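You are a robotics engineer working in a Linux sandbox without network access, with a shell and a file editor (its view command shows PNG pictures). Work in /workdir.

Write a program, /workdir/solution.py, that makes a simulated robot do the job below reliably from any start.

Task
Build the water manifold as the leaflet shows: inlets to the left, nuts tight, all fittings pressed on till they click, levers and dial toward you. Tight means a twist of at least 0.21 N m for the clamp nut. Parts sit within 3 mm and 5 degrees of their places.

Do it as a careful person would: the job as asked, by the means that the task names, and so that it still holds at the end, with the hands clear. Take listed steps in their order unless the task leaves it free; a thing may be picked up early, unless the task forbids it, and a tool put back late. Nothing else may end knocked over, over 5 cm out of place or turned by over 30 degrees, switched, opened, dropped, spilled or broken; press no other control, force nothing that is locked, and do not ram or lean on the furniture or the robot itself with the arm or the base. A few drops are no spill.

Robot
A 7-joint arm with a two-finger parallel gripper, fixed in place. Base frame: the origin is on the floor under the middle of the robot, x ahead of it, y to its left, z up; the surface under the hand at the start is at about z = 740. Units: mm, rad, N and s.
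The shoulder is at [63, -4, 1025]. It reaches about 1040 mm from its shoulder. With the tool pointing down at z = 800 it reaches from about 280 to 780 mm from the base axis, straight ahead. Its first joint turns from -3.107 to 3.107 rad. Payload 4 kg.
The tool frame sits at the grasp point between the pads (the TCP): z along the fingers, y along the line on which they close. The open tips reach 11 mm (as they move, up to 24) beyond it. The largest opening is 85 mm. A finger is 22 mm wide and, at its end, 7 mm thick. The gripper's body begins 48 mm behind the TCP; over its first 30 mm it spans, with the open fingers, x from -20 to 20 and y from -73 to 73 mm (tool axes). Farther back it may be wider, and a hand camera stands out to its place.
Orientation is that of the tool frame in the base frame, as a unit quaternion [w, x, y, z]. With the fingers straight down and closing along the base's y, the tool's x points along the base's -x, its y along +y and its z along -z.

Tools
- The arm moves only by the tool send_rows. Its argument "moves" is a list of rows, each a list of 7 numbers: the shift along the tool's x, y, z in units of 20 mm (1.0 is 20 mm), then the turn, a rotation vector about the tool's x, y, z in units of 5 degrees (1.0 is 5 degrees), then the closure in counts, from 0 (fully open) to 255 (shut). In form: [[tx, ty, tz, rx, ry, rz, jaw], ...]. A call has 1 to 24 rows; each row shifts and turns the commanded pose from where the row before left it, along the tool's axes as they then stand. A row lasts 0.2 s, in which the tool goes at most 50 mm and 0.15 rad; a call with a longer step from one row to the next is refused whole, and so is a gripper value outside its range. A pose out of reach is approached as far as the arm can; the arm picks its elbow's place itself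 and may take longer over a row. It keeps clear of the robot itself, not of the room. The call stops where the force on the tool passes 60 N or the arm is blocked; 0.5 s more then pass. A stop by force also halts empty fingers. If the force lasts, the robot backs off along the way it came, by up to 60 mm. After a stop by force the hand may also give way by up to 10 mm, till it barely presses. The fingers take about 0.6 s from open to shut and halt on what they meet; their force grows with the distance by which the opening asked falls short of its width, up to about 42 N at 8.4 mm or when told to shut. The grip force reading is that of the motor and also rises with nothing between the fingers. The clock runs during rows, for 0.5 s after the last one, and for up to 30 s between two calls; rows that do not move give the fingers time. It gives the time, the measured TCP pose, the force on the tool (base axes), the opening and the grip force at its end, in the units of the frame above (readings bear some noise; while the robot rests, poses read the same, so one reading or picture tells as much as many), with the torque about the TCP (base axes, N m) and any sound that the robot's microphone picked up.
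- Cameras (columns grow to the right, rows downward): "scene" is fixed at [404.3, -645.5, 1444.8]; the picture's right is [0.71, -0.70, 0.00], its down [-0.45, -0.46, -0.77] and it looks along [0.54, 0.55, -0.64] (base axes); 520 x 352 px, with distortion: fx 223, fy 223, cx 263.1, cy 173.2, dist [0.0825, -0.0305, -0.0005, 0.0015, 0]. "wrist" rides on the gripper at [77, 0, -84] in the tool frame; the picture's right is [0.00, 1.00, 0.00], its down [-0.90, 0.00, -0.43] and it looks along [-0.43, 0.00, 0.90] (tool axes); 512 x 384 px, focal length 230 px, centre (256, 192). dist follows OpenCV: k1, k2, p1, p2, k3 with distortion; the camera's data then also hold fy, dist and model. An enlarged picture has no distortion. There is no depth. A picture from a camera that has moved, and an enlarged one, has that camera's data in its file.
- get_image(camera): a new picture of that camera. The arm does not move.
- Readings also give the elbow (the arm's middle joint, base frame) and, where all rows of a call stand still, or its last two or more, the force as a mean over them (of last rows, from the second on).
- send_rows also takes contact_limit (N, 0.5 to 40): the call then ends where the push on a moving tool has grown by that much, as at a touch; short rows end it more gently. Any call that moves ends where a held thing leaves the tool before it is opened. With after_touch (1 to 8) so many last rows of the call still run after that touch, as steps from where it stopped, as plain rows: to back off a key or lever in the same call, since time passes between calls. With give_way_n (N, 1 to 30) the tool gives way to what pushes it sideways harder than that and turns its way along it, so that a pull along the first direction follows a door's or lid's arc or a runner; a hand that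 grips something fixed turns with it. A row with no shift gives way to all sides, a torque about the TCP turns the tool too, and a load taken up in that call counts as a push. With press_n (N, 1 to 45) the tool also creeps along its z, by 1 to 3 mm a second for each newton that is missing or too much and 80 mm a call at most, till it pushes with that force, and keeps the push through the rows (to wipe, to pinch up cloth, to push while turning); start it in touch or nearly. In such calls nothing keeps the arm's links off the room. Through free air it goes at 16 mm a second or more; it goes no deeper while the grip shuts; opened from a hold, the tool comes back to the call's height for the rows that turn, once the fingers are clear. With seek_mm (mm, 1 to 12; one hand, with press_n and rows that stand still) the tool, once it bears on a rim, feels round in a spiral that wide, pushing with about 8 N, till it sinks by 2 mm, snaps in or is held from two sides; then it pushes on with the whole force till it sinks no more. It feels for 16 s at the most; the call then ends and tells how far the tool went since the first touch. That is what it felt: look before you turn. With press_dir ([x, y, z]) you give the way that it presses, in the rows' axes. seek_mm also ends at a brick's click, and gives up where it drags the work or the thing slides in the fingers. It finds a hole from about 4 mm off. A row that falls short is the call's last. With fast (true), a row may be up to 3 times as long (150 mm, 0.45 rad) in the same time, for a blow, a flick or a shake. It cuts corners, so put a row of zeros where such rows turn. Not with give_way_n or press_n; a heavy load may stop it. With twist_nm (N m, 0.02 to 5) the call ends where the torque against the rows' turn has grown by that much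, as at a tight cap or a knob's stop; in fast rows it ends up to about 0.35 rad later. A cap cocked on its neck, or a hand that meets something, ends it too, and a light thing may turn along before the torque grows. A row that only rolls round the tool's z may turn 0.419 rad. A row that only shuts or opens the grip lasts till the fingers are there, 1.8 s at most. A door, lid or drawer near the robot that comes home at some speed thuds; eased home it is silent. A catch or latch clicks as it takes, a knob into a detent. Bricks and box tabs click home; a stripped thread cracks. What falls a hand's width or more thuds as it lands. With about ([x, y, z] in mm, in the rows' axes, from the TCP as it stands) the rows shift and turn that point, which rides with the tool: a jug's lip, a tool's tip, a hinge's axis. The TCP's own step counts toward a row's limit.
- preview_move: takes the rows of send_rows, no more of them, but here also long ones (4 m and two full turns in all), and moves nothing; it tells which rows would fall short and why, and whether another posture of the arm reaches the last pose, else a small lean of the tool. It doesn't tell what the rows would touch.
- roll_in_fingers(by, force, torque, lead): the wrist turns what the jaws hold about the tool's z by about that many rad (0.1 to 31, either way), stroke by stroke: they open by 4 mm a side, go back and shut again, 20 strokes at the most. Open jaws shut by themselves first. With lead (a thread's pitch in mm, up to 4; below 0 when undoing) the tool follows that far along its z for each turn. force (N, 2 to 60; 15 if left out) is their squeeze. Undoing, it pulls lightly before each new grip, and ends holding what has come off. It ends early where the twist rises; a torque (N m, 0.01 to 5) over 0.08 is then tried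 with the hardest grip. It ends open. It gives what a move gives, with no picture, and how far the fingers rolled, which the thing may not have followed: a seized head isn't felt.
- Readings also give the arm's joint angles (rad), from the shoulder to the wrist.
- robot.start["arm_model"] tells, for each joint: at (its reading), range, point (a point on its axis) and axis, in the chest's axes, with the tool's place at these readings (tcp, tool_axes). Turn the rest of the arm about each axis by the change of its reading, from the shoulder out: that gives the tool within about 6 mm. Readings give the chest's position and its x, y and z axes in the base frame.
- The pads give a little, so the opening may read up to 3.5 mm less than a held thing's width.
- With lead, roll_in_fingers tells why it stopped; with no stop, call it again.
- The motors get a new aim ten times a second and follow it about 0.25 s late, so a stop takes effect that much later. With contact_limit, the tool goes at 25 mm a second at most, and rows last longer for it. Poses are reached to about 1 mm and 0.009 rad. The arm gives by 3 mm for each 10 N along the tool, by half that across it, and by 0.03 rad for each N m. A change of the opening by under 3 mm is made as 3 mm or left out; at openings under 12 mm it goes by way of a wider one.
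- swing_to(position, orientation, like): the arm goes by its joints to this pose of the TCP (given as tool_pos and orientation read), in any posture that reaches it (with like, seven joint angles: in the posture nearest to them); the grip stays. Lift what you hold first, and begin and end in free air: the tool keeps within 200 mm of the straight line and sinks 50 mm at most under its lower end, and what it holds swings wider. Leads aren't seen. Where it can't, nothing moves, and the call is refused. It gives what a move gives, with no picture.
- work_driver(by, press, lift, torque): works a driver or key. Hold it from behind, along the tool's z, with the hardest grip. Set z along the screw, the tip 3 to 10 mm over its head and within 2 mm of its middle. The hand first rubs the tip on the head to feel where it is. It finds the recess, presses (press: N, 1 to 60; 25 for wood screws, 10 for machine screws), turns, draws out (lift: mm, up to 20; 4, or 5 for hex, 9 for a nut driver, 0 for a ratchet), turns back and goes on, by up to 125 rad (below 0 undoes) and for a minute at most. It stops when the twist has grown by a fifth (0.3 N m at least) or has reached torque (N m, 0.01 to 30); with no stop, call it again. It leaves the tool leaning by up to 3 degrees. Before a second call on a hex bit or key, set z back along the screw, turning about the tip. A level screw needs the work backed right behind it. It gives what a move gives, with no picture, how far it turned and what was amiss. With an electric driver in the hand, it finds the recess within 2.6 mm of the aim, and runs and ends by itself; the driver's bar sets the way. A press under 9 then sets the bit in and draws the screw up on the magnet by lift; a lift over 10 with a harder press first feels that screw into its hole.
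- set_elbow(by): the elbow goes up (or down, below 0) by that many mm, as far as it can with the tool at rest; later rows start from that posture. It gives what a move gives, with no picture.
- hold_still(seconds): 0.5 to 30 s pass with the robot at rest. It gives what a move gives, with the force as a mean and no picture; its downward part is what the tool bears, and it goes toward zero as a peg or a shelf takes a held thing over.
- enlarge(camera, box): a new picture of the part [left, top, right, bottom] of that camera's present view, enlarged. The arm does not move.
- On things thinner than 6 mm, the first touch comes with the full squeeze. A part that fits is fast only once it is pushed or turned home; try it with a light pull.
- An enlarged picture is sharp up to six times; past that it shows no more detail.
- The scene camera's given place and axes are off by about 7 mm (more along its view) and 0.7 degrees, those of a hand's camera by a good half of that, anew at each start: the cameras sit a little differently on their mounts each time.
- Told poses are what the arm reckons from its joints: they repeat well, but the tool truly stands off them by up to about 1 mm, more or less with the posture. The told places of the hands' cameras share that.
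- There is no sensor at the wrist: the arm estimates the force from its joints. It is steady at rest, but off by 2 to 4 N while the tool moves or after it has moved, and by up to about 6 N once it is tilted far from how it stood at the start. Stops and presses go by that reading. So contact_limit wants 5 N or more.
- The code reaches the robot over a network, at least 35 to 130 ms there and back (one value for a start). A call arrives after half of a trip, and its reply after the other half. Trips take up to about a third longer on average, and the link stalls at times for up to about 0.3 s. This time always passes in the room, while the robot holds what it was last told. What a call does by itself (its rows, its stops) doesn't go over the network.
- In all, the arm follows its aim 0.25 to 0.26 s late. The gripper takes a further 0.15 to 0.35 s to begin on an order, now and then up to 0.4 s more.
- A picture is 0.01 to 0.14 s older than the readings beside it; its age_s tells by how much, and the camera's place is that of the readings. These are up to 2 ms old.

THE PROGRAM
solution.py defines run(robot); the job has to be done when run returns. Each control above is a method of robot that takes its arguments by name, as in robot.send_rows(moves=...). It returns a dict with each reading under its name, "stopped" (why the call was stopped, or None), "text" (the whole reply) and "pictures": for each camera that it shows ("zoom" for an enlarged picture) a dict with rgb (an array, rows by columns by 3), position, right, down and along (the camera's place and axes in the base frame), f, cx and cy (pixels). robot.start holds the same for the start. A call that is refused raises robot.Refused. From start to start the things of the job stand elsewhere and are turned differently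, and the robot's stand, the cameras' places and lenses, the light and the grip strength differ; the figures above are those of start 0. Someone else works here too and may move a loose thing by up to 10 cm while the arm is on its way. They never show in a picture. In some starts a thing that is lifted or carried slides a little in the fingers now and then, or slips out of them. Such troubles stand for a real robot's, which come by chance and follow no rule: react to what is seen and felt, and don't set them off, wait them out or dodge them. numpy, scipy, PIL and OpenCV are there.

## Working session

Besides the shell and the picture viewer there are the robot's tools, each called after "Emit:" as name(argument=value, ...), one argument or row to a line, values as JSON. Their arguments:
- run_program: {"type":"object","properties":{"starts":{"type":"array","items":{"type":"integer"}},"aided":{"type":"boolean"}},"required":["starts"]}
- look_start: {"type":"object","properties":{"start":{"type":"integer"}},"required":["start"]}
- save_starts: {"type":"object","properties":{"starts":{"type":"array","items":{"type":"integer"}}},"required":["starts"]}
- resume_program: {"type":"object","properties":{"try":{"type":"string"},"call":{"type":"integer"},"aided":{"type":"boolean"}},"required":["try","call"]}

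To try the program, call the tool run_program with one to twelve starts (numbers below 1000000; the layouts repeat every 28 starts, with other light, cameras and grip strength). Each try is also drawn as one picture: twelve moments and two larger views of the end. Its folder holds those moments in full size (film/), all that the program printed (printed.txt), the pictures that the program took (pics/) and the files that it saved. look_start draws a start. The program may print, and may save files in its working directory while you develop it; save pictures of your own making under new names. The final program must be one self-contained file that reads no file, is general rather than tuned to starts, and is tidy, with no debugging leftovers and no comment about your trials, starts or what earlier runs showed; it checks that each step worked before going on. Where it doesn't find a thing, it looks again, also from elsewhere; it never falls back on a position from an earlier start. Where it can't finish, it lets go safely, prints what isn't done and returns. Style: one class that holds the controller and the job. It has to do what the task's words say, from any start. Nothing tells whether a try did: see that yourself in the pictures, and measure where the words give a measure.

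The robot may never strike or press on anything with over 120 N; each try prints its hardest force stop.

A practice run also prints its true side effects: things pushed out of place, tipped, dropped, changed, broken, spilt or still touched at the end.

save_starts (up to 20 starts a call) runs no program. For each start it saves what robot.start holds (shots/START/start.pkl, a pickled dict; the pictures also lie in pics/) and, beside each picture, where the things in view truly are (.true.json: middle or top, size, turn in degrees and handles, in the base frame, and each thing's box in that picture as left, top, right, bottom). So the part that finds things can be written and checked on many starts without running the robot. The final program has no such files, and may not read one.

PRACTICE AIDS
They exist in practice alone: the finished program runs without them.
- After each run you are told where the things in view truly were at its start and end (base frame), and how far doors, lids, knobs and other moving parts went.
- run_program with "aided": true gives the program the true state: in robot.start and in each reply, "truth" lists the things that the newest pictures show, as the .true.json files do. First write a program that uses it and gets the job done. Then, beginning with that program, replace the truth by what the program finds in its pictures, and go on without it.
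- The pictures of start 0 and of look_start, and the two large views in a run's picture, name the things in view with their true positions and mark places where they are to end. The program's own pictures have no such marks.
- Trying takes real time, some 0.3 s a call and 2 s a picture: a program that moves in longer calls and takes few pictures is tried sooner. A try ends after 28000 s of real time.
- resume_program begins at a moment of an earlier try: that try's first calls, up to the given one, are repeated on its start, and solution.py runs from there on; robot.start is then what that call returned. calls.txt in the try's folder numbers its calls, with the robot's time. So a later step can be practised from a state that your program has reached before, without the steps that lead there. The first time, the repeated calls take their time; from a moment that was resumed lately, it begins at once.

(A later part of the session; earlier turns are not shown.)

```bash
cd /workdir; sed -n 1,400p dev/main.py
```

```text
# ---------------------------------------------------------------- the controller and the job

HOVER = 100.0           # how far back along its fingers the hand stands to look at a thing
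NUT_TORQUE = 0.35       # N m
THREAD_LEAD = 1.25
SURVEYS = (dict(azimuths=(15, -15, -45, 45, 75), radius=570), dict(azimuths=(-60, -30, 0, 25, 50, 75), radius=500))
SURVEY_HEIGHT = 1110.0
CLEAR_HEIGHT = 270.0    # over the table: from there the arm may swing by its joints
EASY, BEARABLE = 8.0, 14.0      # burdens of a pose of the hand

# How far a fit may change a pose: shift, turn, and roll about the thing's own axis.
RESTING = (5, 5, 0.01, 0.01, 0.01, 10, 0.01)
LYING = (5, 5, 0.3, 1, 1, 10, 10)
PROPPED = (5, 5, 3, 6, 6, 10, 5)
LEANING = (20, 20, 0.01, 0.01, 4, 6, 0.01)
SEATED = (2, 2, 0.01, 0.01, 0.01, 0.5, 0.01)
IN_HAND = (0.5, 0.3, 0.5, 0.3, 0.5, 0.5)
SLID = (0.5, 0.5, 4, 1, 8, 1)
BAR_IN_HAND = (0.1, 2, 0.5, 0.01, 0.1, 0.5)
BAR_SLID = (0.5, 2, 4, 0.01, 8, 0.5)
ON_SPIGOT = (0.3, 0.3, 4, 0.3, 0.3, 10, 0.01)
MOUNTED = (5, 5, 6, 0.6, 0.6, 0.6, 10, 10, 2)      # the camera on the hand, and the board on the table


class ManifoldBuilder:
    """Finds the parts with the wrist camera and builds the manifold step by step.

    InterruptedError means that a move or a check went wrong and the step is to be tried again;
    RuntimeError means that the job cannot go on.
    """

    def __init__(self, robot):
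        self.robot = robot
        self.arm = arm_of(robot.start)
        self.axis = self.arm.points[0, :2]
        self.mount = np.eye(4)          # the camera's true pose in its told pose
        self.tints, self.plain = [], None
        self.table = 740.0
        self.things = []
        self.top = self.room = None     # the sides of the known table top and of the room known to be free
        self.lost = []                  # things that went astray, each where it was last
        self.used = []                  # where things were set down in the present step
        self.blocked = []               # poses that the hand did not get to in the present step
        self.doubts = 0                 # how often no plan was found in the present step
        self.held = self.hold = self.grasp = None
        self.jaw = 0.0
        self.clicked = False
        self.read(robot.start)

    # ------------------------------------------------------------ moving

    def read(self, reply):
        self.pose = pose_of(reply["tool_pos"], reply["orientation"])
        self.force, self.joints = np.array(reply["force"]), np.array(reply["joint angles"])
        self.opening, self.still = reply["opening"], False
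        self.clicked |= any(line.startswith("heard") and ("snap" in line or "click" in line)
                            for line in reply["text"].splitlines())

    def call(self, control, **arguments):
        reply = getattr(self.robot, control)(**arguments)
        if "tool_pos" in reply:
            self.read(reply)
        DEV.call(self, control, arguments, reply)  #D
        if self.held is not None and self.opening < self.hold.width - 5:
            dropped, self.held = self.held, None
            LOG("DROP", dropped.kind.name, self.pose[:3, 3])  #D
            self.place(dropped, self.pose @ self.grasp)
            self.lose(dropped)
            raise InterruptedError
        return reply

    def rows_to(self, poses, stride):
        rows, last = [], self.pose
        for pose in poses:
            offset, rotation, axes = pose[:3, 3] - last[:3, 3], untwist(inverse(last) @ pose)[3:], last[:3, :3]
            count = int(max(np.linalg.norm(offset) / stride, np.linalg.norm(rotation) / 8)) + 1
            for _ in range(count):
                rows.append([*(offset @ axes / count / 20), *(rotation / count / 5), self.jaw])
                axes = axes @ turn(rotation, 1 / count)[:3, :3]
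            last = pose
        return rows + [[0] * 6 + [self.jaw]]

    def send(self, rows, **options):
        """Tells whether all rows ran."""
        rows = np.array(rows, float).tolist()
        return all(self.call("send_rows", moves=rows[first:first + 24], **options)["stopped"] is None
                   for first in range(0, len(rows), 24))

    def off(self, pose):
        """How far the hand is from a pose, a degree counting as a millimetre."""
        return np.linalg.norm(untwist(inverse(self.pose) @ pose))

    def move(self, *poses, stride=35, within=np.inf):
        """Goes straight through the poses, and corrects till it is near enough to the last."""
        for attempt in range(4):
            if not self.send(self.rows_to(poses[-1:] if attempt else poses, stride)):
                raise InterruptedError
            if self.off(poses[-1]) < within:
                break

    def touch(self, pose, limit=7, stride=3):
        """Creeps to a pose, or till it meets something."""
        self.send(self.rows_to([pose], stride), contact_limit=limit)

    def nudge(self, offset):
        self.send(self.rows_to([shift(*offset) @ self.pose], 40))

    def relax(self, rest, keep=0.0):
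        """Rises till the hand hardly presses."""
        for _ in range(4):
            excess = self.force[2] - rest[2] - keep
            if excess < 3:
                break
            self.nudge((0, 0, excess / 3))

    def set_jaw(self, opening):
        jaw = float(np.clip(3 * (85 - opening), 0, 255))
        if jaw != self.jaw:
            self.jaw = jaw
            self.send([[0] * 6 + [jaw]])

    def raised(self, pose, height, radius=np.inf):
        """A reachable pose at least so high over the table and at most so far out."""
        out = np.r_[pose[:2, 3] - self.axis, 0]
        lifted = shift(0, 0, max(0, self.table + height - pose[2, 3])) @ pose
        inward = max(0, np.linalg.norm(out) - radius)
        for extra in sorted(range(-160, 300, 20), key=abs):
            moved = shift(*(-(inward + extra) * unit(out))) @ lifted
            if joints_for(self.arm, moved) is not None:
                return moved
        return None

    def hover(self, hand):
        """Where the hand stands back to look at what it is to take; a little aside where the reach is short."""
        back, out = hand @ shift(0, 0, -HOVER), unit(np.r_[hand[:2, 3] - self.axis, 0])
        poses = (shift(*(aside * out)) @ back for aside in (0, -15, -30, 15, 30))
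        return next((pose for pose in poses if joints_for(self.arm, pose) is not None), back)

    def swing(self, first, last):
        """Poses from one to another. The tool turns as the joints would turn it, and goes straight where it can."""
        begin, end, offset = joints_for(self.arm, first), joints_for(self.arm, last), last[:3, 3] - first[:3, 3]
        parts = np.linspace(0, 1, int(max(np.abs(end - begin).max() / 0.1, np.linalg.norm(offset) / 30)) + 2)
        joints = begin + np.outer(parts, end - begin)
        curved = [forward(self.arm, posture)[0] for posture in joints]
        straight = [shift(*(first[:3, 3] + part * offset - pose[:3, 3])) @ pose for part, pose in zip(parts, curved)]
        postures = [joints_for(self.arm, pose) for pose in straight]
        if any(posture is None for posture in postures) or np.abs(postures - joints).max() > 0.6:
            return curved
        return straight

    def room_at(self, pose):
        """How clear of the table and the things on it the hand and what it holds are at a pose."""
        width = int(self.opening) + 1
        bodies = [(hand_form(width, width), pose)] + ([(self.held.kind.form, pose @ self.grasp)] if self.held else [])
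        lowest = min(apply(at, form.corners)[:, 2].min() for form, at in bodies)
        return min((lowest - self.table) / 2.5, *(self.gap(form, at, [self.held]) for form, at in bodies))

    def path(self, goal):
        """The lowest way up, across and down to a pose that keeps clear of everything, or None."""
        tight = min(3, self.room_at(self.pose) - 2, self.room_at(goal) - 2)
        for least, radius, height in product((15, 5), (np.inf, 480), (0, 65, 90, 115, 150, 200, 260, 370)):
            first, last = self.raised(self.pose, height, radius), self.raised(goal, height, radius)
            if first is not None and last is not None and min(self.room_at(first), self.room_at(last)) >= least:
                up, across, down = between(self.pose, first), self.swing(first, last), between(last, goal)
                if (all(self.room_at(pose) >= least for pose in across)
                        and all(self.room_at(pose) >= tight for pose in up + down)):
                    return up + across + [last] + down
        LOG("NOPATH", tight, goal[:3, 3])  #D
        return None

    def contorted(self):
        """Tells whether the wrist has flipped over or the elbow has sunk to one side."""
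        return self.joints[5] < -0.25 or abs(self.joints[2]) > 1.6

    def follow(self, way):
        """Goes along a way bit by bit. Tells whether it got to the end before the arm was contorted."""
        for first in range(0, len(way), 12):
            if self.contorted():
                return False
            self.move(*way[first:first + 12], stride=48)
        return True

    def travel(self, goal):
        """Goes to a pose with the elbow up."""
        posture = joints_for(self.arm, self.pose)
        way = self.path(goal) if posture is None or np.abs(self.joints - posture).max() < 1.3 else None
        if way is None or not self.follow(way):
            LOG("AWRY", self.joints)  #D
            self.rise(np.clip(heading(self.pose[:3, 3]), -15, 45))
            way = self.path(goal)
            if way is not None and not self.follow(way):
                way = None
        if way is not None and (abs(self.joints[2]) > 0.7 or self.off(goal) > 6):
            self.call("set_elbow", by=150)
            self.move(goal)
        if self.off(goal) > 6:
            self.blocked.append(goal)
            raise InterruptedError

    def swing_to(self, joints):
        pose = forward(self.arm, joints)[0]
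        orientation = np.roll(Rotation.from_matrix(pose[:3, :3]).as_quat(), 1)
        self.call("swing_to", position=pose[:3, 3].tolist(), orientation=orientation.tolist(), like=joints.tolist())

    def rise(self, azimuth):
        """Goes up to the height of the survey and takes on the posture that the plans count on."""
        above = self.raised(self.pose, CLEAR_HEIGHT, SURVEYS[0]["radius"])
        if above is None:
            above = shift(0, 0, max(0, self.table + CLEAR_HEIGHT - self.pose[2, 3])) @ self.pose
        if self.off(above) > 10:
            self.move(above)
        goal = joints_for(self.arm, turn(Z, azimuth) @ hand_at((SURVEYS[0]["radius"], 0, SURVEY_HEIGHT + 10), 0, 25))
        parts = np.linspace(0, 1, 5 * int(np.abs(goal - self.joints)[:6].max() + 1) + 1)
        direct = self.joints + np.outer(parts, goal - self.joints)
        ways = (direct - lift * np.outer(np.sin(np.pi * parts), np.eye(7)[1]) for lift in (0, 0.3, 0.6))
        way = max(ways, key=lambda way: min(self.room_at(forward(self.arm, joints)[0]) for joints in way[1:]))
        for joints in way[5:-1:5]:
            with suppress(self.robot.Refused):
                self.swing_to(joints)
        self.swing_to(goal)

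    # ------------------------------------------------------------ looking

    def photograph(self, box=None):
        """A picture from the wrist, or an enlarged part of the last one, with the fingers masked off."""
        if box is None:
            picture = self.call("get_image", camera="wrist")["pictures"]["wrist"]
            pixels = picture["rgb"][::4, ::4].reshape(-1, 3).astype(float)
            light = pixels.mean(1)
            lit = light > 0.45 * np.percentile(light, 80)
            if self.pose[2, 3] > SURVEY_HEIGHT - 20:
                self.tints.append(np.median(pixels[lit] / light[lit, None], 0))
            grey = np.median(self.tints, 0) * np.median(light[lit])
        else:
            left, top, right, bottom = box = [int(side) for side in box]
            picture = self.call("enlarge", camera="wrist", box=box)["pictures"]["zoom"]
            grey = self.plain.grey * picture["rgb"].mean() / self.plain.rgb[top:bottom, left:right].mean()
        rgb, told = picture["rgb"], shift(*picture["position"])
        told[:3, :3] = Rotation.from_matrix(np.array([picture["right"], picture["down"], picture["along"]]).T).as_matrix()
        view = Record(rgb=rgb, grey=grey, tones=tones_of(rgb, grey), f=picture["f"], size=np.array(rgb.shape[1::-1]),
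                      centre=np.array([picture["cx"], picture["cy"]]) - 0.5, told=told, pose=told @ self.mount)
        clear, width = np.ones(rgb.shape[:2], np.uint8), int(self.opening)
        for _, corners in hand_form(width, width).solids[4:]:
            marks = project(view, apply(inverse(view.pose) @ self.pose, np.maximum(corners, (-99, -99, -92))))
            cv2.fillConvexPoly(clear, cv2.convexHull(np.clip(marks, -3e3, 3e3).astype(np.int32)), 0)
        border = 5 if self.held else int(view.f / 25) | 1
        view.clear = cv2.erode(clear, np.ones((border, border)), borderValue=0)
        if box is None:
            self.plain, self.still = view, True
        return view

    def look_at(self, kind, *poses):
        """A picture and, of a small thing, an enlarged one that shows it at the given poses."""
        plain = self.photograph()
        if kind.form.radius > 150:
            return [plain]
        marks = np.vstack([project(plain, apply(inverse(plain.pose) @ pose, kind.form.corners)) for pose in poses])
        scale = np.clip(np.max((np.ptp(marks, axis=0) + 36) / plain.size), 0.25, 0.9)
        size = np.round(scale * plain.size / (4, 3)).min() * np.array((4, 3))
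        corner = np.clip(np.round((marks.min(0) + marks.max(0) - size) / 2), 0, plain.size - size)
        return [plain, self.photograph([*corner, *(corner + size)])]

    def overview(self):
        plain = self.photograph()
        width, height = plain.size
        return [plain] + [self.photograph((width / 4, top, 3 * width / 4, top + height / 2)) for top in (0, 0.44 * height)]

    def survey(self, azimuths, radius):
        self.set_jaw(85)
        views = []
        for azimuth in azimuths:
            self.travel(turn(Z, azimuth) @ hand_at((radius, 0, SURVEY_HEIGHT), 0, 25))
            views += self.overview()
        return views

    def hiders(self, view, form, pose, skip):
        """The things that may stand between a camera and a shape, with their poses in the camera."""
        eye, middle, found = view.pose[:3, 3], apply(pose, form.middle), []
        lowest = apply(pose, form.corners)[:, 2].min()
        for other in self.things:
            at = self.pose @ self.grasp if other is self.held else other.pose
            corners = apply(at, other.kind.form.corners)
            aside = np.linalg.norm(np.cross(apply(at, other.kind.form.middle) - eye, unit(middle - eye)))
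            if other is not skip and aside < form.radius + other.kind.form.radius and corners[:, 2].max() > lowest:
                found.append((other.kind.form, inverse(view.pose) @ at))
        return found

    def fit(self, kind, pose, views, spread=None, reaches=(5, 3, 1.5, 1), skip=None, frame=None):
        """Moves a pose, along the axes of a frame, till the shape lies on the pictures. Also gives how well it does."""
        spread = spread or (RESTING if upright(pose) else LYING)
        frame = shift(*apply(pose, kind.form.middle * Z)) if frame is None else frame
        inner = inverse(frame) @ pose

        def moved(values):
            return frame @ twist(values[:6]) @ inner @ turn(Z, values[6])

        sights = [(kind.form, view, lambda values, back=inverse(view.pose): back @ moved(values),
                   self.hiders(view, kind.form, pose, skip)) for view in views]
        values, found = align(sights, np.zeros(7), spread, reaches)
        DEV.fit(self, kind, moved(values), views, values, found)  #D
        return moved(values), found

    @staticmethod
    def share_shown(view, kind, pose):
        return shown(view, apply(inverse(view.pose) @ pose, kind.cloud[::5])).mean()

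    def ranked(self, views, kind, pose):
        """Pictures in the order of how well they show a thing."""
        def worth(view):
            return self.share_shown(view, kind, pose) ** 4 * view.f / np.linalg.norm(view.pose[:3, 3] - pose[:3, 3])

        return sorted(views, key=worth, reverse=True)

    def locate(self, kind, pose, views, skip=None):
        """Fits a thing, from a rough pose, in those pictures of a survey that show it best."""
        views = self.ranked(views, kind, pose)
        if kind.name == "leaflet":
            return self.fit(kind, pose, views[:4], LEANING, (14, 10, 6, 3, 2), skip, pose)
        return self.fit(kind, pose, views[:1], None, (12, 8, 5, 3, 1.5) if kind.form.radius > 150 else (5, 3, 1.5, 1), skip)

    def locate_propped(self, kind, pose, views):
        """Fits a thing that may rest with one end on something else."""
        middle, tilt = apply(pose, kind.form.middle), np.degrees(9 / kind.form.radius)
        starts = [pose] + [shift(*(middle + 8 * Z)) @ turn(axis, tilt) @ shift(*-middle) @ pose
                           for axis in (X, -X, Y, -Y)]
        sides = {}
        for view in self.ranked(views, kind, pose):
            sides.setdefault(tuple(view.pose[:3, 3].round()), view)
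        views, reaches = list(sides.values())[:3], (12, 8, 5, 3, 1.5) if kind.long else (7, 4, 2, 1.5)
        return max((self.fit(kind, start, views, PROPPED, reaches) for start in starts), key=lambda fit: fit[1])

    def place(self, thing, pose):
        thing.pose, thing.cloud = pose, apply(pose, thing.kind.cloud)
        thing.low, thing.high = thing.cloud.min(0), thing.cloud.max(0)
        thing.middle = apply(pose, thing.kind.form.middle)

    def lose(self, thing):
        self.things = [other for other in self.things if other is not thing]
        self.lost.append(thing)

    def named(self, name):
        return [thing for thing in self.things if thing.kind.name == name]

    def missing(self):
        return [kind for kind in KINDS.values() if len(self.named(kind.name)) < kind.count]

    def candidates(self, chart, kind, views, upset):
        """Fitted poses that a missing thing may have, with their ratings."""
        out = np.linalg.norm(chart.points[..., :2] - self.axis, axis=2)
        allowed, most = (out > 200) & (out < 980), kind.count - len(self.named(kind.name)) + 5
        floors = [(self.table, allowed)]
        for board in self.named("board"):
            on_board = np.all(np.abs(apply(inverse(board.pose), chart.points)[..., :2]) < BOARD_HALF, axis=2)
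            floors = [(self.table, allowed & ~on_board), (self.table + BOARD_TOP, on_board),
                      (self.table + STRAP_SEAT - 2, on_board)]
            allowed = allowed & (out > np.linalg.norm(board.middle[:2] - self.axis))
        if kind.keys:
            guesses = search(chart, kind, kind.usual, *floors[0], most)
        else:
            guesses = search_leaflet(chart, self.table, allowed)
        if upset and kind.pinches:
            searches = [([rest], *floor) for floor in floors for rest in kind.rests][len(kind.usual):]
            guesses += [(score - 0.08, pose) for how in searches for score, pose in search(chart, kind, *how, 2)]
            last = [(0.5, thing.pose) for thing in self.lost if thing.kind is kind]
            for score, guess in sorted(guesses, key=lambda guess: -guess[0])[:2] + last[-1:]:
                pose, found = self.locate_propped(kind, guess, views)
                if self.gap(kind.form, pose) < 4:
                    yield score + found - 0.15, pose
        for score, guess in guesses:
            pose, found = self.locate(kind, guess, views)
            yield score + found, pose

    def find(self, views, middle=(420, 0), half=(580, 900), upset=True, kinds=None):
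        """Looks for the missing things in pictures of the table; for upset ones, also on the board."""
        chart = chart_of(views, (*middle[:2], self.table + BOARD_TOP), half)
        for thing in self.things:
            cover(chart, thing.kind.form.solids[upset and thing.kind.name == "board":], thing.pose)
        for kind in [kind for kind in self.missing() if kinds is None or kind.name in kinds]:
            rated = sorted(self.candidates(chart, kind, views, upset), key=lambda item: -item[0])
            LOG("find", kind.name, [(r, int(np.degrees(np.arccos(np.clip(p[2, 2], -1, 1))))) for r, p in rated[:kind.count + 2]])  #D
            for rating, pose in rated:
                thing = Record(kind=kind, loose=bool(kind.pinches), seen=views[0])
                self.place(thing, pose)
                taken = any(distance(other.kind.form, apply(inverse(other.pose), [thing.middle]))[0] < 4
                            for other in self.things)
                if len(self.named(kind.name)) < kind.count and rating > (0.9 if kind.name == "board" else 1.05) and not taken:
                    self.things.append(thing)
                    cover(chart, kind.form.solids, pose)
        DEV.chart(self, chart)  #D

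    def calibrate(self, views):
        """Learns how the camera sits on the hand from the board, seen from several sides, and feels the board's height."""
        board = self.named("board")[0]
        if board.pose[:2, 0] @ (board.pose[:2, 3] - self.axis) < 0:
            self.place(board, board.pose @ turn(Z, 180))
        centre, ahead = board.pose[:3, 3], heading(board.pose[:2, 3] - self.axis)
        views = [view for view in views if self.share_shown(view, board.kind, board.pose) > 0.6]
        for yaw, height in ((90, 200), (90, 95), (0, 130), (-90, 200), (-90, 95)):
```

```bash
cd /workdir; sed -n 401,760p dev/main.py
```

```text
            self.travel(hand_at(centre + height * Z, ahead + yaw))
            views.append(self.photograph())
        self.set_jaw(0)
        low = hand_at(centre + (BOARD_TOP + fingertip(0)) * Z, ahead - 90)
        self.move(shift(0, 0, 25) @ low)
        self.touch(shift(0, 0, -25) @ low, limit=6, stride=2)
        felt = self.pose[2, 3] - low[2, 3]
        self.move(shift(0, 0, HOVER) @ low)
        self.table += felt
        for thing in self.things:
            self.place(thing, shift(0, 0, felt) @ thing.pose)

        def board_at(values):
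            return board.pose @ twist([values[6], values[7], 0, 0, 0, values[8]])

        sights = [(board.kind.form, view, lambda values, told=view.told: inverse(told @ twist(values[:6])) @ board_at(values),
                   self.hiders(view, board.kind.form, board.pose, board)) for view in views]
        along = (inverse(board.pose) @ views[0].told)[:2, :2]
        starts = [np.r_[aside, 0, 0, 0, 0, along @ aside, 0] for aside in product((0, 6, -6, 12, -12), repeat=2)]
        values, _ = max((align(sights, start, MOUNTED, (11, 7, 4, 2, 1.5)) for start in starts), key=lambda fit: fit[1])
        values, found = align(sights, values, MOUNTED, (4, 2.5, 1.5, 1.5, 1, 1))
        LOG("calibrate", felt, values, found, len(views))  #D
        if found < 0.45:
            raise InterruptedError
        self.mount = twist(values[:6])
        self.place(board, board_at(values))

    def take_stock(self):
        """Surveys the table and finds the board, the leaflet and all parts."""
        self.things = []
        self.rise(SURVEYS[0]["azimuths"][0])
        for plan in SURVEYS:
            views = self.survey(**plan)
            self.find(views, upset=False, kinds=("board", "red bar", "blue bar", "leaflet"))
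            if self.named("board") and self.named("leaflet"):
                break
        else:
            raise RuntimeError("the board or the leaflet is not to be seen")
        self.calibrate(views)
        for view in views:
            view.pose = view.told @ self.mount
        for thing in self.things[1:]:
            self.place(thing, self.locate(thing.kind, thing.pose, views, thing)[0])
        self.find(views, upset=False)
        if self.missing():
            self.find(self.survey(**SURVEYS[1]), upset=False)
        self.bound()
        return True

    def bound(self):
        """The table reaches at least as far as the things on it, and no wall stands between them and the robot."""
        corners = np.vstack([apply(thing.pose, thing.kind.form.corners) for thing in self.things])
        self.top = ConvexHull(corners[corners[:, 2] < self.table + 30, :2]).equations
        self.room = ConvexHull(np.vstack([corners[:, :2], self.axis + (0, 150), self.axis - (0, 150)])).equations

    def inset(self, points):
        """How far points lie inside the known table top."""
        return -np.max(points[..., :2] @ self.top[:, :2].T + self.top[:, 2], axis=-1)

    def seek(self, kind):
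        """Looks again for what has gone astray: where it was last, then all over the table."""
        while self.lost and self.missing():
            where, sought, views = self.lost[-1].middle, self.lost[-1].kind, []
            self.set_jaw(85)
            out = np.clip(np.linalg.norm(where[:2]) - 20, 420, 640)
            for nearer, aside, lower in ((0, 0, 0), (90, 70, 70), (-20, -70, 70)):
                if len(self.named(sought.name)) < sought.count:
                    spot = (out - nearer, aside, SURVEY_HEIGHT - lower)
                    self.travel(turn(Z, np.clip(heading(where), -60, 75)) @ hand_at(spot, 0, 25))
                    views += self.overview()
                    self.find(views, where, (320, 320))
            self.lost.pop()
        self.lost = []
        for plan in SURVEYS:
            if not any(thing.loose for thing in self.named(kind.name)):
                self.find(self.survey(**plan))
        if not any(thing.loose for thing in self.named(kind.name)):
            raise RuntimeError(f"no {kind.name} is to be found")

    def watch(self, target):
        """Checks on a thing and its neighbours before the hand goes down to it."""
        views, where = self.look_at(target.kind, target.pose), target.middle
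        plain = views[0]
        for thing in [thing for thing in self.things if thing.loose]:
            if thing is target:
                pose, found = self.fit(thing.kind, thing.pose, views[-1:], skip=thing)
                thing.seen = plain
            elif np.linalg.norm(thing.middle - where) < 200 and self.share_shown(plain, thing.kind, thing.pose) > 0.9:
                pose, found = thing.pose, self.fit(thing.kind, thing.pose, [plain], reaches=(4, 2), skip=thing)[1] + 0.3
            else:
                continue
            if found > (0.45 if thing.kind.long else 0.72):
                self.place(thing, pose)
            else:
                LOG("LOST", thing.kind.name, thing.middle, found, thing is target)  #D
                self.lose(thing)
        if self.lost:
            self.find(views, where, (220, 220))

    def measure_grasp(self, views):
        """Finds how the thing sits between the fingers, also where it has slid."""
        kind, pose = self.held.kind, self.pose @ self.grasp
        frame = hand_at(apply(pose, self.hold.centre), heading(self.pose[:3, 1]) + 90)
        roll = 5 if "valve" in kind.name else 0.01
        firm, slid = (BAR_IN_HAND, BAR_SLID) if "bar" in kind.name else (IN_HAND, SLID)
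        best, found = self.fit(kind, pose, views, (*firm, roll), (4, 3, 1.5, 1), self.held, frame)
        for drop, tilt in product((0, 5, 10), (0, 12, -12)):
            start = shift(0, 0, -drop) @ frame @ turn(Y, tilt) @ inverse(frame) @ pose
            other, share = self.fit(kind, start, views, (*slid, roll), (6, 4, 2, 1), self.held, frame)
            if share > found + 0.04:
                best, found = other, share
            if found > 0.75:
                break
        LOG("grasp", kind.name, untwist(inverse(frame) @ best @ inverse(pose) @ frame), found)  #D
        self.grasp = inverse(self.pose) @ best
        return found

    # ------------------------------------------------------------ planning

    def gap(self, form, pose, skip=(), most=22.0):
        """The distance from a shape to the nearest thing."""
        corners, back = apply(pose, form.corners), inverse(pose)
        low, high, least = corners.min(0) - 2 * most, corners.max(0) + 2 * most, most
        for thing in self.things:
            if any(thing is other for other in skip) or np.any(thing.low > high) or np.any(thing.high < low):
                continue
            points = apply(back, thing.cloud)
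            beyond = np.maximum(form.corners.min(0) - points, points - form.corners.max(0)).max(1)
            points = points[beyond < least + thing.kind.berth]
            if len(points):
                least = min(least, distance(form, points).min() - thing.kind.berth)
        return least

    def burden(self, hand, width, opening, thing):
        """What speaks against having the hand at a pose round a thing: infinite where it cannot be there."""
        form = hand_form(width, opening)
        corners = apply(hand, form.corners)
        body = corners[form.corners[:, 2] < -40, 2].min() - self.table
        outside = np.max(corners[:, :2] @ self.room[:, :2].T + self.room[:, 2])
        if body < 9 or corners[:, 2].min() < self.table - 1 or outside > 120:
            return np.inf
        postures = [joints_for(self.arm, hand)]
        if postures[0] is None:
            return np.inf
        hover = self.hover(hand)
        postures += [joints_for(self.arm, pose) for pose in (hover, hand @ shift(0, 0, -45), shift(0, 0, 25) @ hand)]
        if any(posture is None for posture in postures):
            return np.inf
        gap = min(self.gap(form, hand, [thing], 15), self.gap(form, hover, [thing], 25) - 10)
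        if gap < 0.5:
            return np.inf
        strain = np.maximum(np.abs(postures[0][[4, 6]]) - (1.2, 1.8), 0).sum() + max(0.4 - postures[0][5], 0) * 4
        failures = sum(np.abs(hand - other)[:3].sum(0) @ (30, 30, 30, 0.15) < 25 for other in self.blocked)
        return 5 * failures + 15 / gap + 20 / (body - 8) + 0.3 / min(map(slack, postures)) + 2 * strain + max(outside - 50, 0) / 20

    def holds(self, thing, pose, rest=None, most=BEARABLE):
        """The holds by which a thing can be put in or, given a way to rest, be set down like that; best first."""
        cloud, queue = apply(pose, thing.kind.cloud), []
        lowest = cloud[:, 2].min() + 2.5 if cloud[:, 2].min() > self.table + 5 else self.table + 1.5
        for index, hold in enumerate(holds_of(thing.kind, pose, lowest, rest is None)):
            after = hold.hand if rest is None else rest @ inverse(pose) @ hold.hand
            leans = np.degrees(np.arccos(np.clip([-hold.hand[2, 2], -after[2, 2]], -1, 1)))
            if leans[1] < (67 if after[2, 0] > 0 else 56) and abs(after[2, 1]) < 0.5:
                turning = np.degrees(np.arccos(np.clip(hold.hand[:3, 1] @ self.pose[:3, 1], -1, 1)))
                hold.cost += leans.max() / 15 + 10 * abs(after[2, 1]) + min(turning, 30) / 100
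                queue.append((hold.cost, index, False, hold))
        heapq.heapify(queue)
        while queue:
            _, index, rated, hold = heapq.heappop(queue)
            if rated:
                yield hold
            elif distance(hand_form(hold.width + 3, hold.opening), apply(inverse(hold.hand), cloud)).min() > 0.2:
                burden = self.burden(hold.hand, hold.width, hold.opening, thing)
                if burden < most:
                    hold.cost += burden - 1
                    heapq.heappush(queue, (hold.cost, index, True, hold))

    def within_reach(self, thing, pose):
        return next(self.holds(thing, pose, pose, EASY), None) is not None

    def direct(self, thing, pose, step, most=BEARABLE):
        """A plan to put a thing in straight from a pose, or None."""
        base, best = self.named(step.base)[0], None
        ahead = heading(base.pose[:2, 3] - self.axis)
        for hold in islice(self.holds(thing, pose, None, most), 24 if thing.kind.period == 360 else 3):
            if best and hold.cost + 1.5 > best.cost:
                break
            for yaw in range(0, 360, max(thing.kind.period, 30)):
                seat = step.seat @ turn(Z, yaw)
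                hand = base.pose @ seat @ inverse(pose) @ hold.hand
                burden = self.burden(hand, hold.width, round(hold.width + 8), thing)
                cost = hold.cost + burden + abs(wrap(heading(hand[:3, 0]) - ahead)) / 200
                if burden < BEARABLE and (best is None or cost < best.cost):
                    best = Record(thing=thing, hold=hold, seat=seat, spot=None, cost=cost)
        return best

    def spots(self, thing, near, shun=None):
        """Free places on the table within easy reach, best first."""
        grid = np.stack(np.meshgrid(np.arange(-100, 800, 20), np.arange(-700, 800, 20)), -1).reshape(-1, 2)
        out = np.linalg.norm(grid - self.axis, axis=1)
        inside = self.inset(grid)
        others = np.vstack([other.cloud[::4, :2] for other in self.things if other is not thing])
        free = cKDTree(others).query(grid)[0]
        cost = (np.linalg.norm(grid - near[:2], axis=1) / 200 + np.abs(out - 520) / 100
                + np.maximum(110 - free, 0) / 20 + np.maximum(90 - inside, 0) / 30)
        cost[(out < 330) | (out > 680) | (inside < 25) | (free < 38)] = np.inf
        for used in self.used[:-1]:
            cost += np.linalg.norm(grid - used[:2], axis=1) < 50
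        if shun is not None:
            cost[np.linalg.norm(grid - shun.middle[:2], axis=1) < 170 + shun.kind.form.radius] = np.inf
        while cost.min() < np.inf:
            spot = grid[np.argmin(cost)]
            cost[np.linalg.norm(grid - spot, axis=1) < 45] = np.inf
            yield spot

    def setting(self, spot, grasp, hold):
        """The hand's pose that sets a thing on a spot, or just over it where the fingertips are in the way."""
        hand = spot @ inverse(grasp)
        dip = self.table + 0.7 - apply(hand, hand_form(hold.width, hold.opening).corners)[:, 2].min()
        return shift(0, 0, np.clip(dip, 0, 6)) @ hand

    def set_downs(self, thing, grasp, hold, rest, spots):
        """Poses on the table to which the hand can bring a thing, resting in a given way."""
        middle, form = apply(rest, thing.kind.form.middle) * (1, 1, 0), thing.kind.form
        for spot in spots:
            poses = [shift(*spot, self.table) @ turn(Z, yaw) @ shift(*-middle) @ rest for yaw in range(0, 360, 30)]
            costs = [self.burden(self.setting(pose, grasp, hold), hold.width, hold.opening, thing) for pose in poses]
            for cost, pose in sorted(zip(costs, poses), key=lambda option: option[0]):
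                if cost < EASY and self.inset(apply(pose, form.corners)).min() > 0 and self.gap(form, pose, [thing]) > 20:
                    yield pose

    def staged(self, thing, pose, rest, useful=lambda pose: True, shun=None, ahead=False):
        """A plan to set a thing down in a useful pose, or None. A look ahead asks for more room and tries less."""
        spots = list(islice(self.spots(thing, apply(pose, thing.kind.form.middle), shun), 3 if ahead else 14))
        for hold in islice(self.holds(thing, pose, rest, EASY if ahead else BEARABLE), 2 if ahead else 4):
            spot = next(filter(useful, self.set_downs(thing, inverse(hold.hand) @ pose, hold, rest, spots)), None)
            if spot is not None:
                return Record(thing=thing, hold=hold, seat=None, spot=spot)
        return None

    def ready(self, thing, step, pose):
        """Tells whether a thing can easily be put in from a pose, be it after standing it up."""
        if upright(pose):
            return self.direct(thing, pose, step, EASY)
        return (self.righting(thing, pose)
                or self.staged(thing, pose, UPRIGHT, partial(self.ready, thing, step), ahead=True))

    @staticmethod
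    def rests_of(kind, pose):
        """The ways in which a thing can rest, the nearest to a pose first."""
        return sorted(kind.rests, key=lambda rest: -rest[2, :3] @ pose[2, :3])

    def raking(self, thing, useful):
        """A plan to draw a thing with the fingertips to a useful pose, or None."""
        outward, form = heading(thing.middle[:2] - self.axis), thing.kind.form
        along = heading(thing.pose[:3, np.argmax(np.ptp(form.corners, axis=0))])
        yaws = along + np.array((90, -90)) if thing.kind.long else outward + np.arange(0, 360, 30)
        opening = 40 if thing.kind.long else 14
        touching = min(4, self.gap(form, thing.pose, [thing]) - 0.5)
        for yaw, pull in product(sorted(yaws, key=lambda yaw: abs(wrap(yaw - outward))), (40, 70, 20, 100, 130, 160)):
            back = turn(Z, yaw)[:3, 0]
            way = [shift(*(-part * back)) for part in np.linspace(0, pull + 10, 8)]
            end = shift(*(-pull * back)) @ thing.pose
            if (self.inset(apply(end, form.middle)) < 40 and abs(wrap(yaw - outward)) > 30
                    or any(self.gap(form, step @ thing.pose, [thing]) < touching for step in way[1:])
                    or not useful(end)):
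                continue
            for lean in (15, 0, 25, 35, 45):
                slant = back + np.tan(np.radians(lean)) * Z
                foot = np.r_[thing.middle[:2], thing.low[2] + 2.5]
                edge = foot + back * (np.max((thing.cloud - foot) @ slant) + 6)
                hand = hand_at(edge, yaw, lean) @ shift(11, 0, -fingertip(opening))
                if all(self.burden(step @ hand, opening, opening, thing) < BEARABLE for step in way):
                    return Record(thing=thing, hold=Record(hand=hand, width=opening, opening=opening), seat=None,
                                  spot=None, end=end, way=np.outer(np.linspace(0, pull + 6, pull // 30 + 2), -back))
        return None

    def righting(self, thing, pose):
        """A plan to roll a bar up from its side, by the tip of a spigot that turns in a light pinch, or None."""
        if "bar" not in thing.kind.name or abs(pose[2, 0]) < 0.95:
            return None
        form, top = thing.kind.form, pose[:3, 2]
        edge, axis = apply(pose, (-16 * np.sign(pose[2, 0]), 0, 0)), unit(np.cross(top, Z))
        touching = min(3, self.gap(form, pose, [thing]) - 0.5)
        for pull in (0, 12, -12, 24, -24, 36, 48):
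            poses = [shift(*(edge + pull * top)) @ turn(axis, angle) @ shift(*-edge) @ pose for angle in range(0, 91, 15)]
            if any(self.gap(form, rolled, [thing]) < touching for rolled in poses):
                continue
            for lean, index, yaw in product((0, 15, -15), (2, 3), heading(top) + np.array((180, 0))):
                pivot = spigot_at(index)[:3, 3] - 3 * Z
                hand = hand_at(apply(pose, pivot + 7.5 * Z), yaw, lean) @ shift(0, 0, 6 - fingertip(14))
                way = np.array([apply(rolled, pivot) - apply(pose, pivot) + Z for rolled in poses[:-1]])
                if all(self.burden(shift(*offset) @ hand, 14, 28, thing) < BEARABLE for offset in (0 * Z, *way)):
                    return Record(thing=thing, hold=Record(hand=hand, width=14, opening=28), seat=None, spot=None,
                                  end=poses[-1], way=way)
        return None

    def plans_for(self, parts, step):
        """Plans, or None, that bring one of some parts nearer to its seat; the shortest ways first."""
        for thing in parts:
            yield self.direct(thing, thing.pose, step)
        for thing in parts:
            if not upright(thing.pose):
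                yield self.righting(thing, thing.pose)
                yield self.staged(thing, thing.pose, UPRIGHT, partial(self.ready, thing, step))
        for thing in parts:
            for rest in self.rests_of(thing.kind, thing.pose)[:2]:
                yield self.staged(thing, thing.pose, rest, partial(self.ready, thing, step))
        for thing, rest in product(parts, step.kind.rests):
            if rest[2, 2] > thing.pose[2, 2] + 0.5:
                yield self.staged(thing, thing.pose, rest)
        for thing in parts:
            if not self.within_reach(thing, thing.pose):
                yield self.raking(thing, partial(self.within_reach, thing))
            elif thing.kind.long and upright(thing.pose):
                yield self.raking(thing, partial(self.ready, thing, step))

    def clearings(self, thing, step):
        """Plans, or None, that take away the loose things that hinder work on a part; the worst first."""
        everything = self.things
        near = [other for other in everything if other.loose and other is not thing
                and np.linalg.norm(other.cloud - thing.middle, axis=1).min() < 150 + thing.kind.form.radius]
        self.things = [other for other in everything if not any(other is hindrance for hindrance in near)]
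        plan = near and next(filter(None, self.plans_for([thing], step)), None)
        self.things = everything
        if plan:
            form = hand_form(plan.hold.opening, plan.hold.opening)
            for other in sorted(near, key=lambda other: distance(form, apply(inverse(plan.hold.hand), other.cloud)).min()):
                yield self.staged(other, other.pose, self.rests_of(other.kind, other.pose)[0], shun=thing)

    def plan(self, step):
        """What to do next toward a step: put a part in, stand one up, fetch one or clear the way to one."""
        parts = sorted((thing for thing in self.named(step.kind.name) if thing.loose),
                       key=lambda thing: np.linalg.norm(thing.middle - self.pose[:3, 3]))
        shifts = (self.staged(thing, thing.pose, self.rests_of(thing.kind, thing.pose)[0]) for thing in parts)
        options = chain(self.plans_for(parts, step), *(self.clearings(thing, step) for thing in parts), shifts)
        plan = next(filter(None, options), None)
        if plan is not None:
            plan.pose = plan.thing.pose
            return plan
        self.doubts += 1
        if self.doubts > 2:
            raise RuntimeError(f"no {step.kind.name} can be taken from where it lies")
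        for thing in parts:
            self.lose(thing)
        raise InterruptedError

    def kept(self, plan):
        """A plan, adjusted to where its thing has been seen since, or None if it no longer fits."""
        thing, hold = plan.thing, plan.hold
        middle, yaw = apply(plan.pose, thing.kind.form.middle), untwist(thing.pose @ inverse(plan.pose))[5]
        hand = shift(*thing.middle[:2]) @ turn(Z, yaw) @ shift(*-middle[:2]) @ hold.hand
        if (not any(thing is other for other in self.things) or np.linalg.norm(thing.middle - middle) > 5
                or self.burden(hand, hold.width, hold.opening, thing) > 2 * BEARABLE):
            return None
        plan.pose, hold.hand = thing.pose, hand
        return plan

    # ------------------------------------------------------------ handling
```

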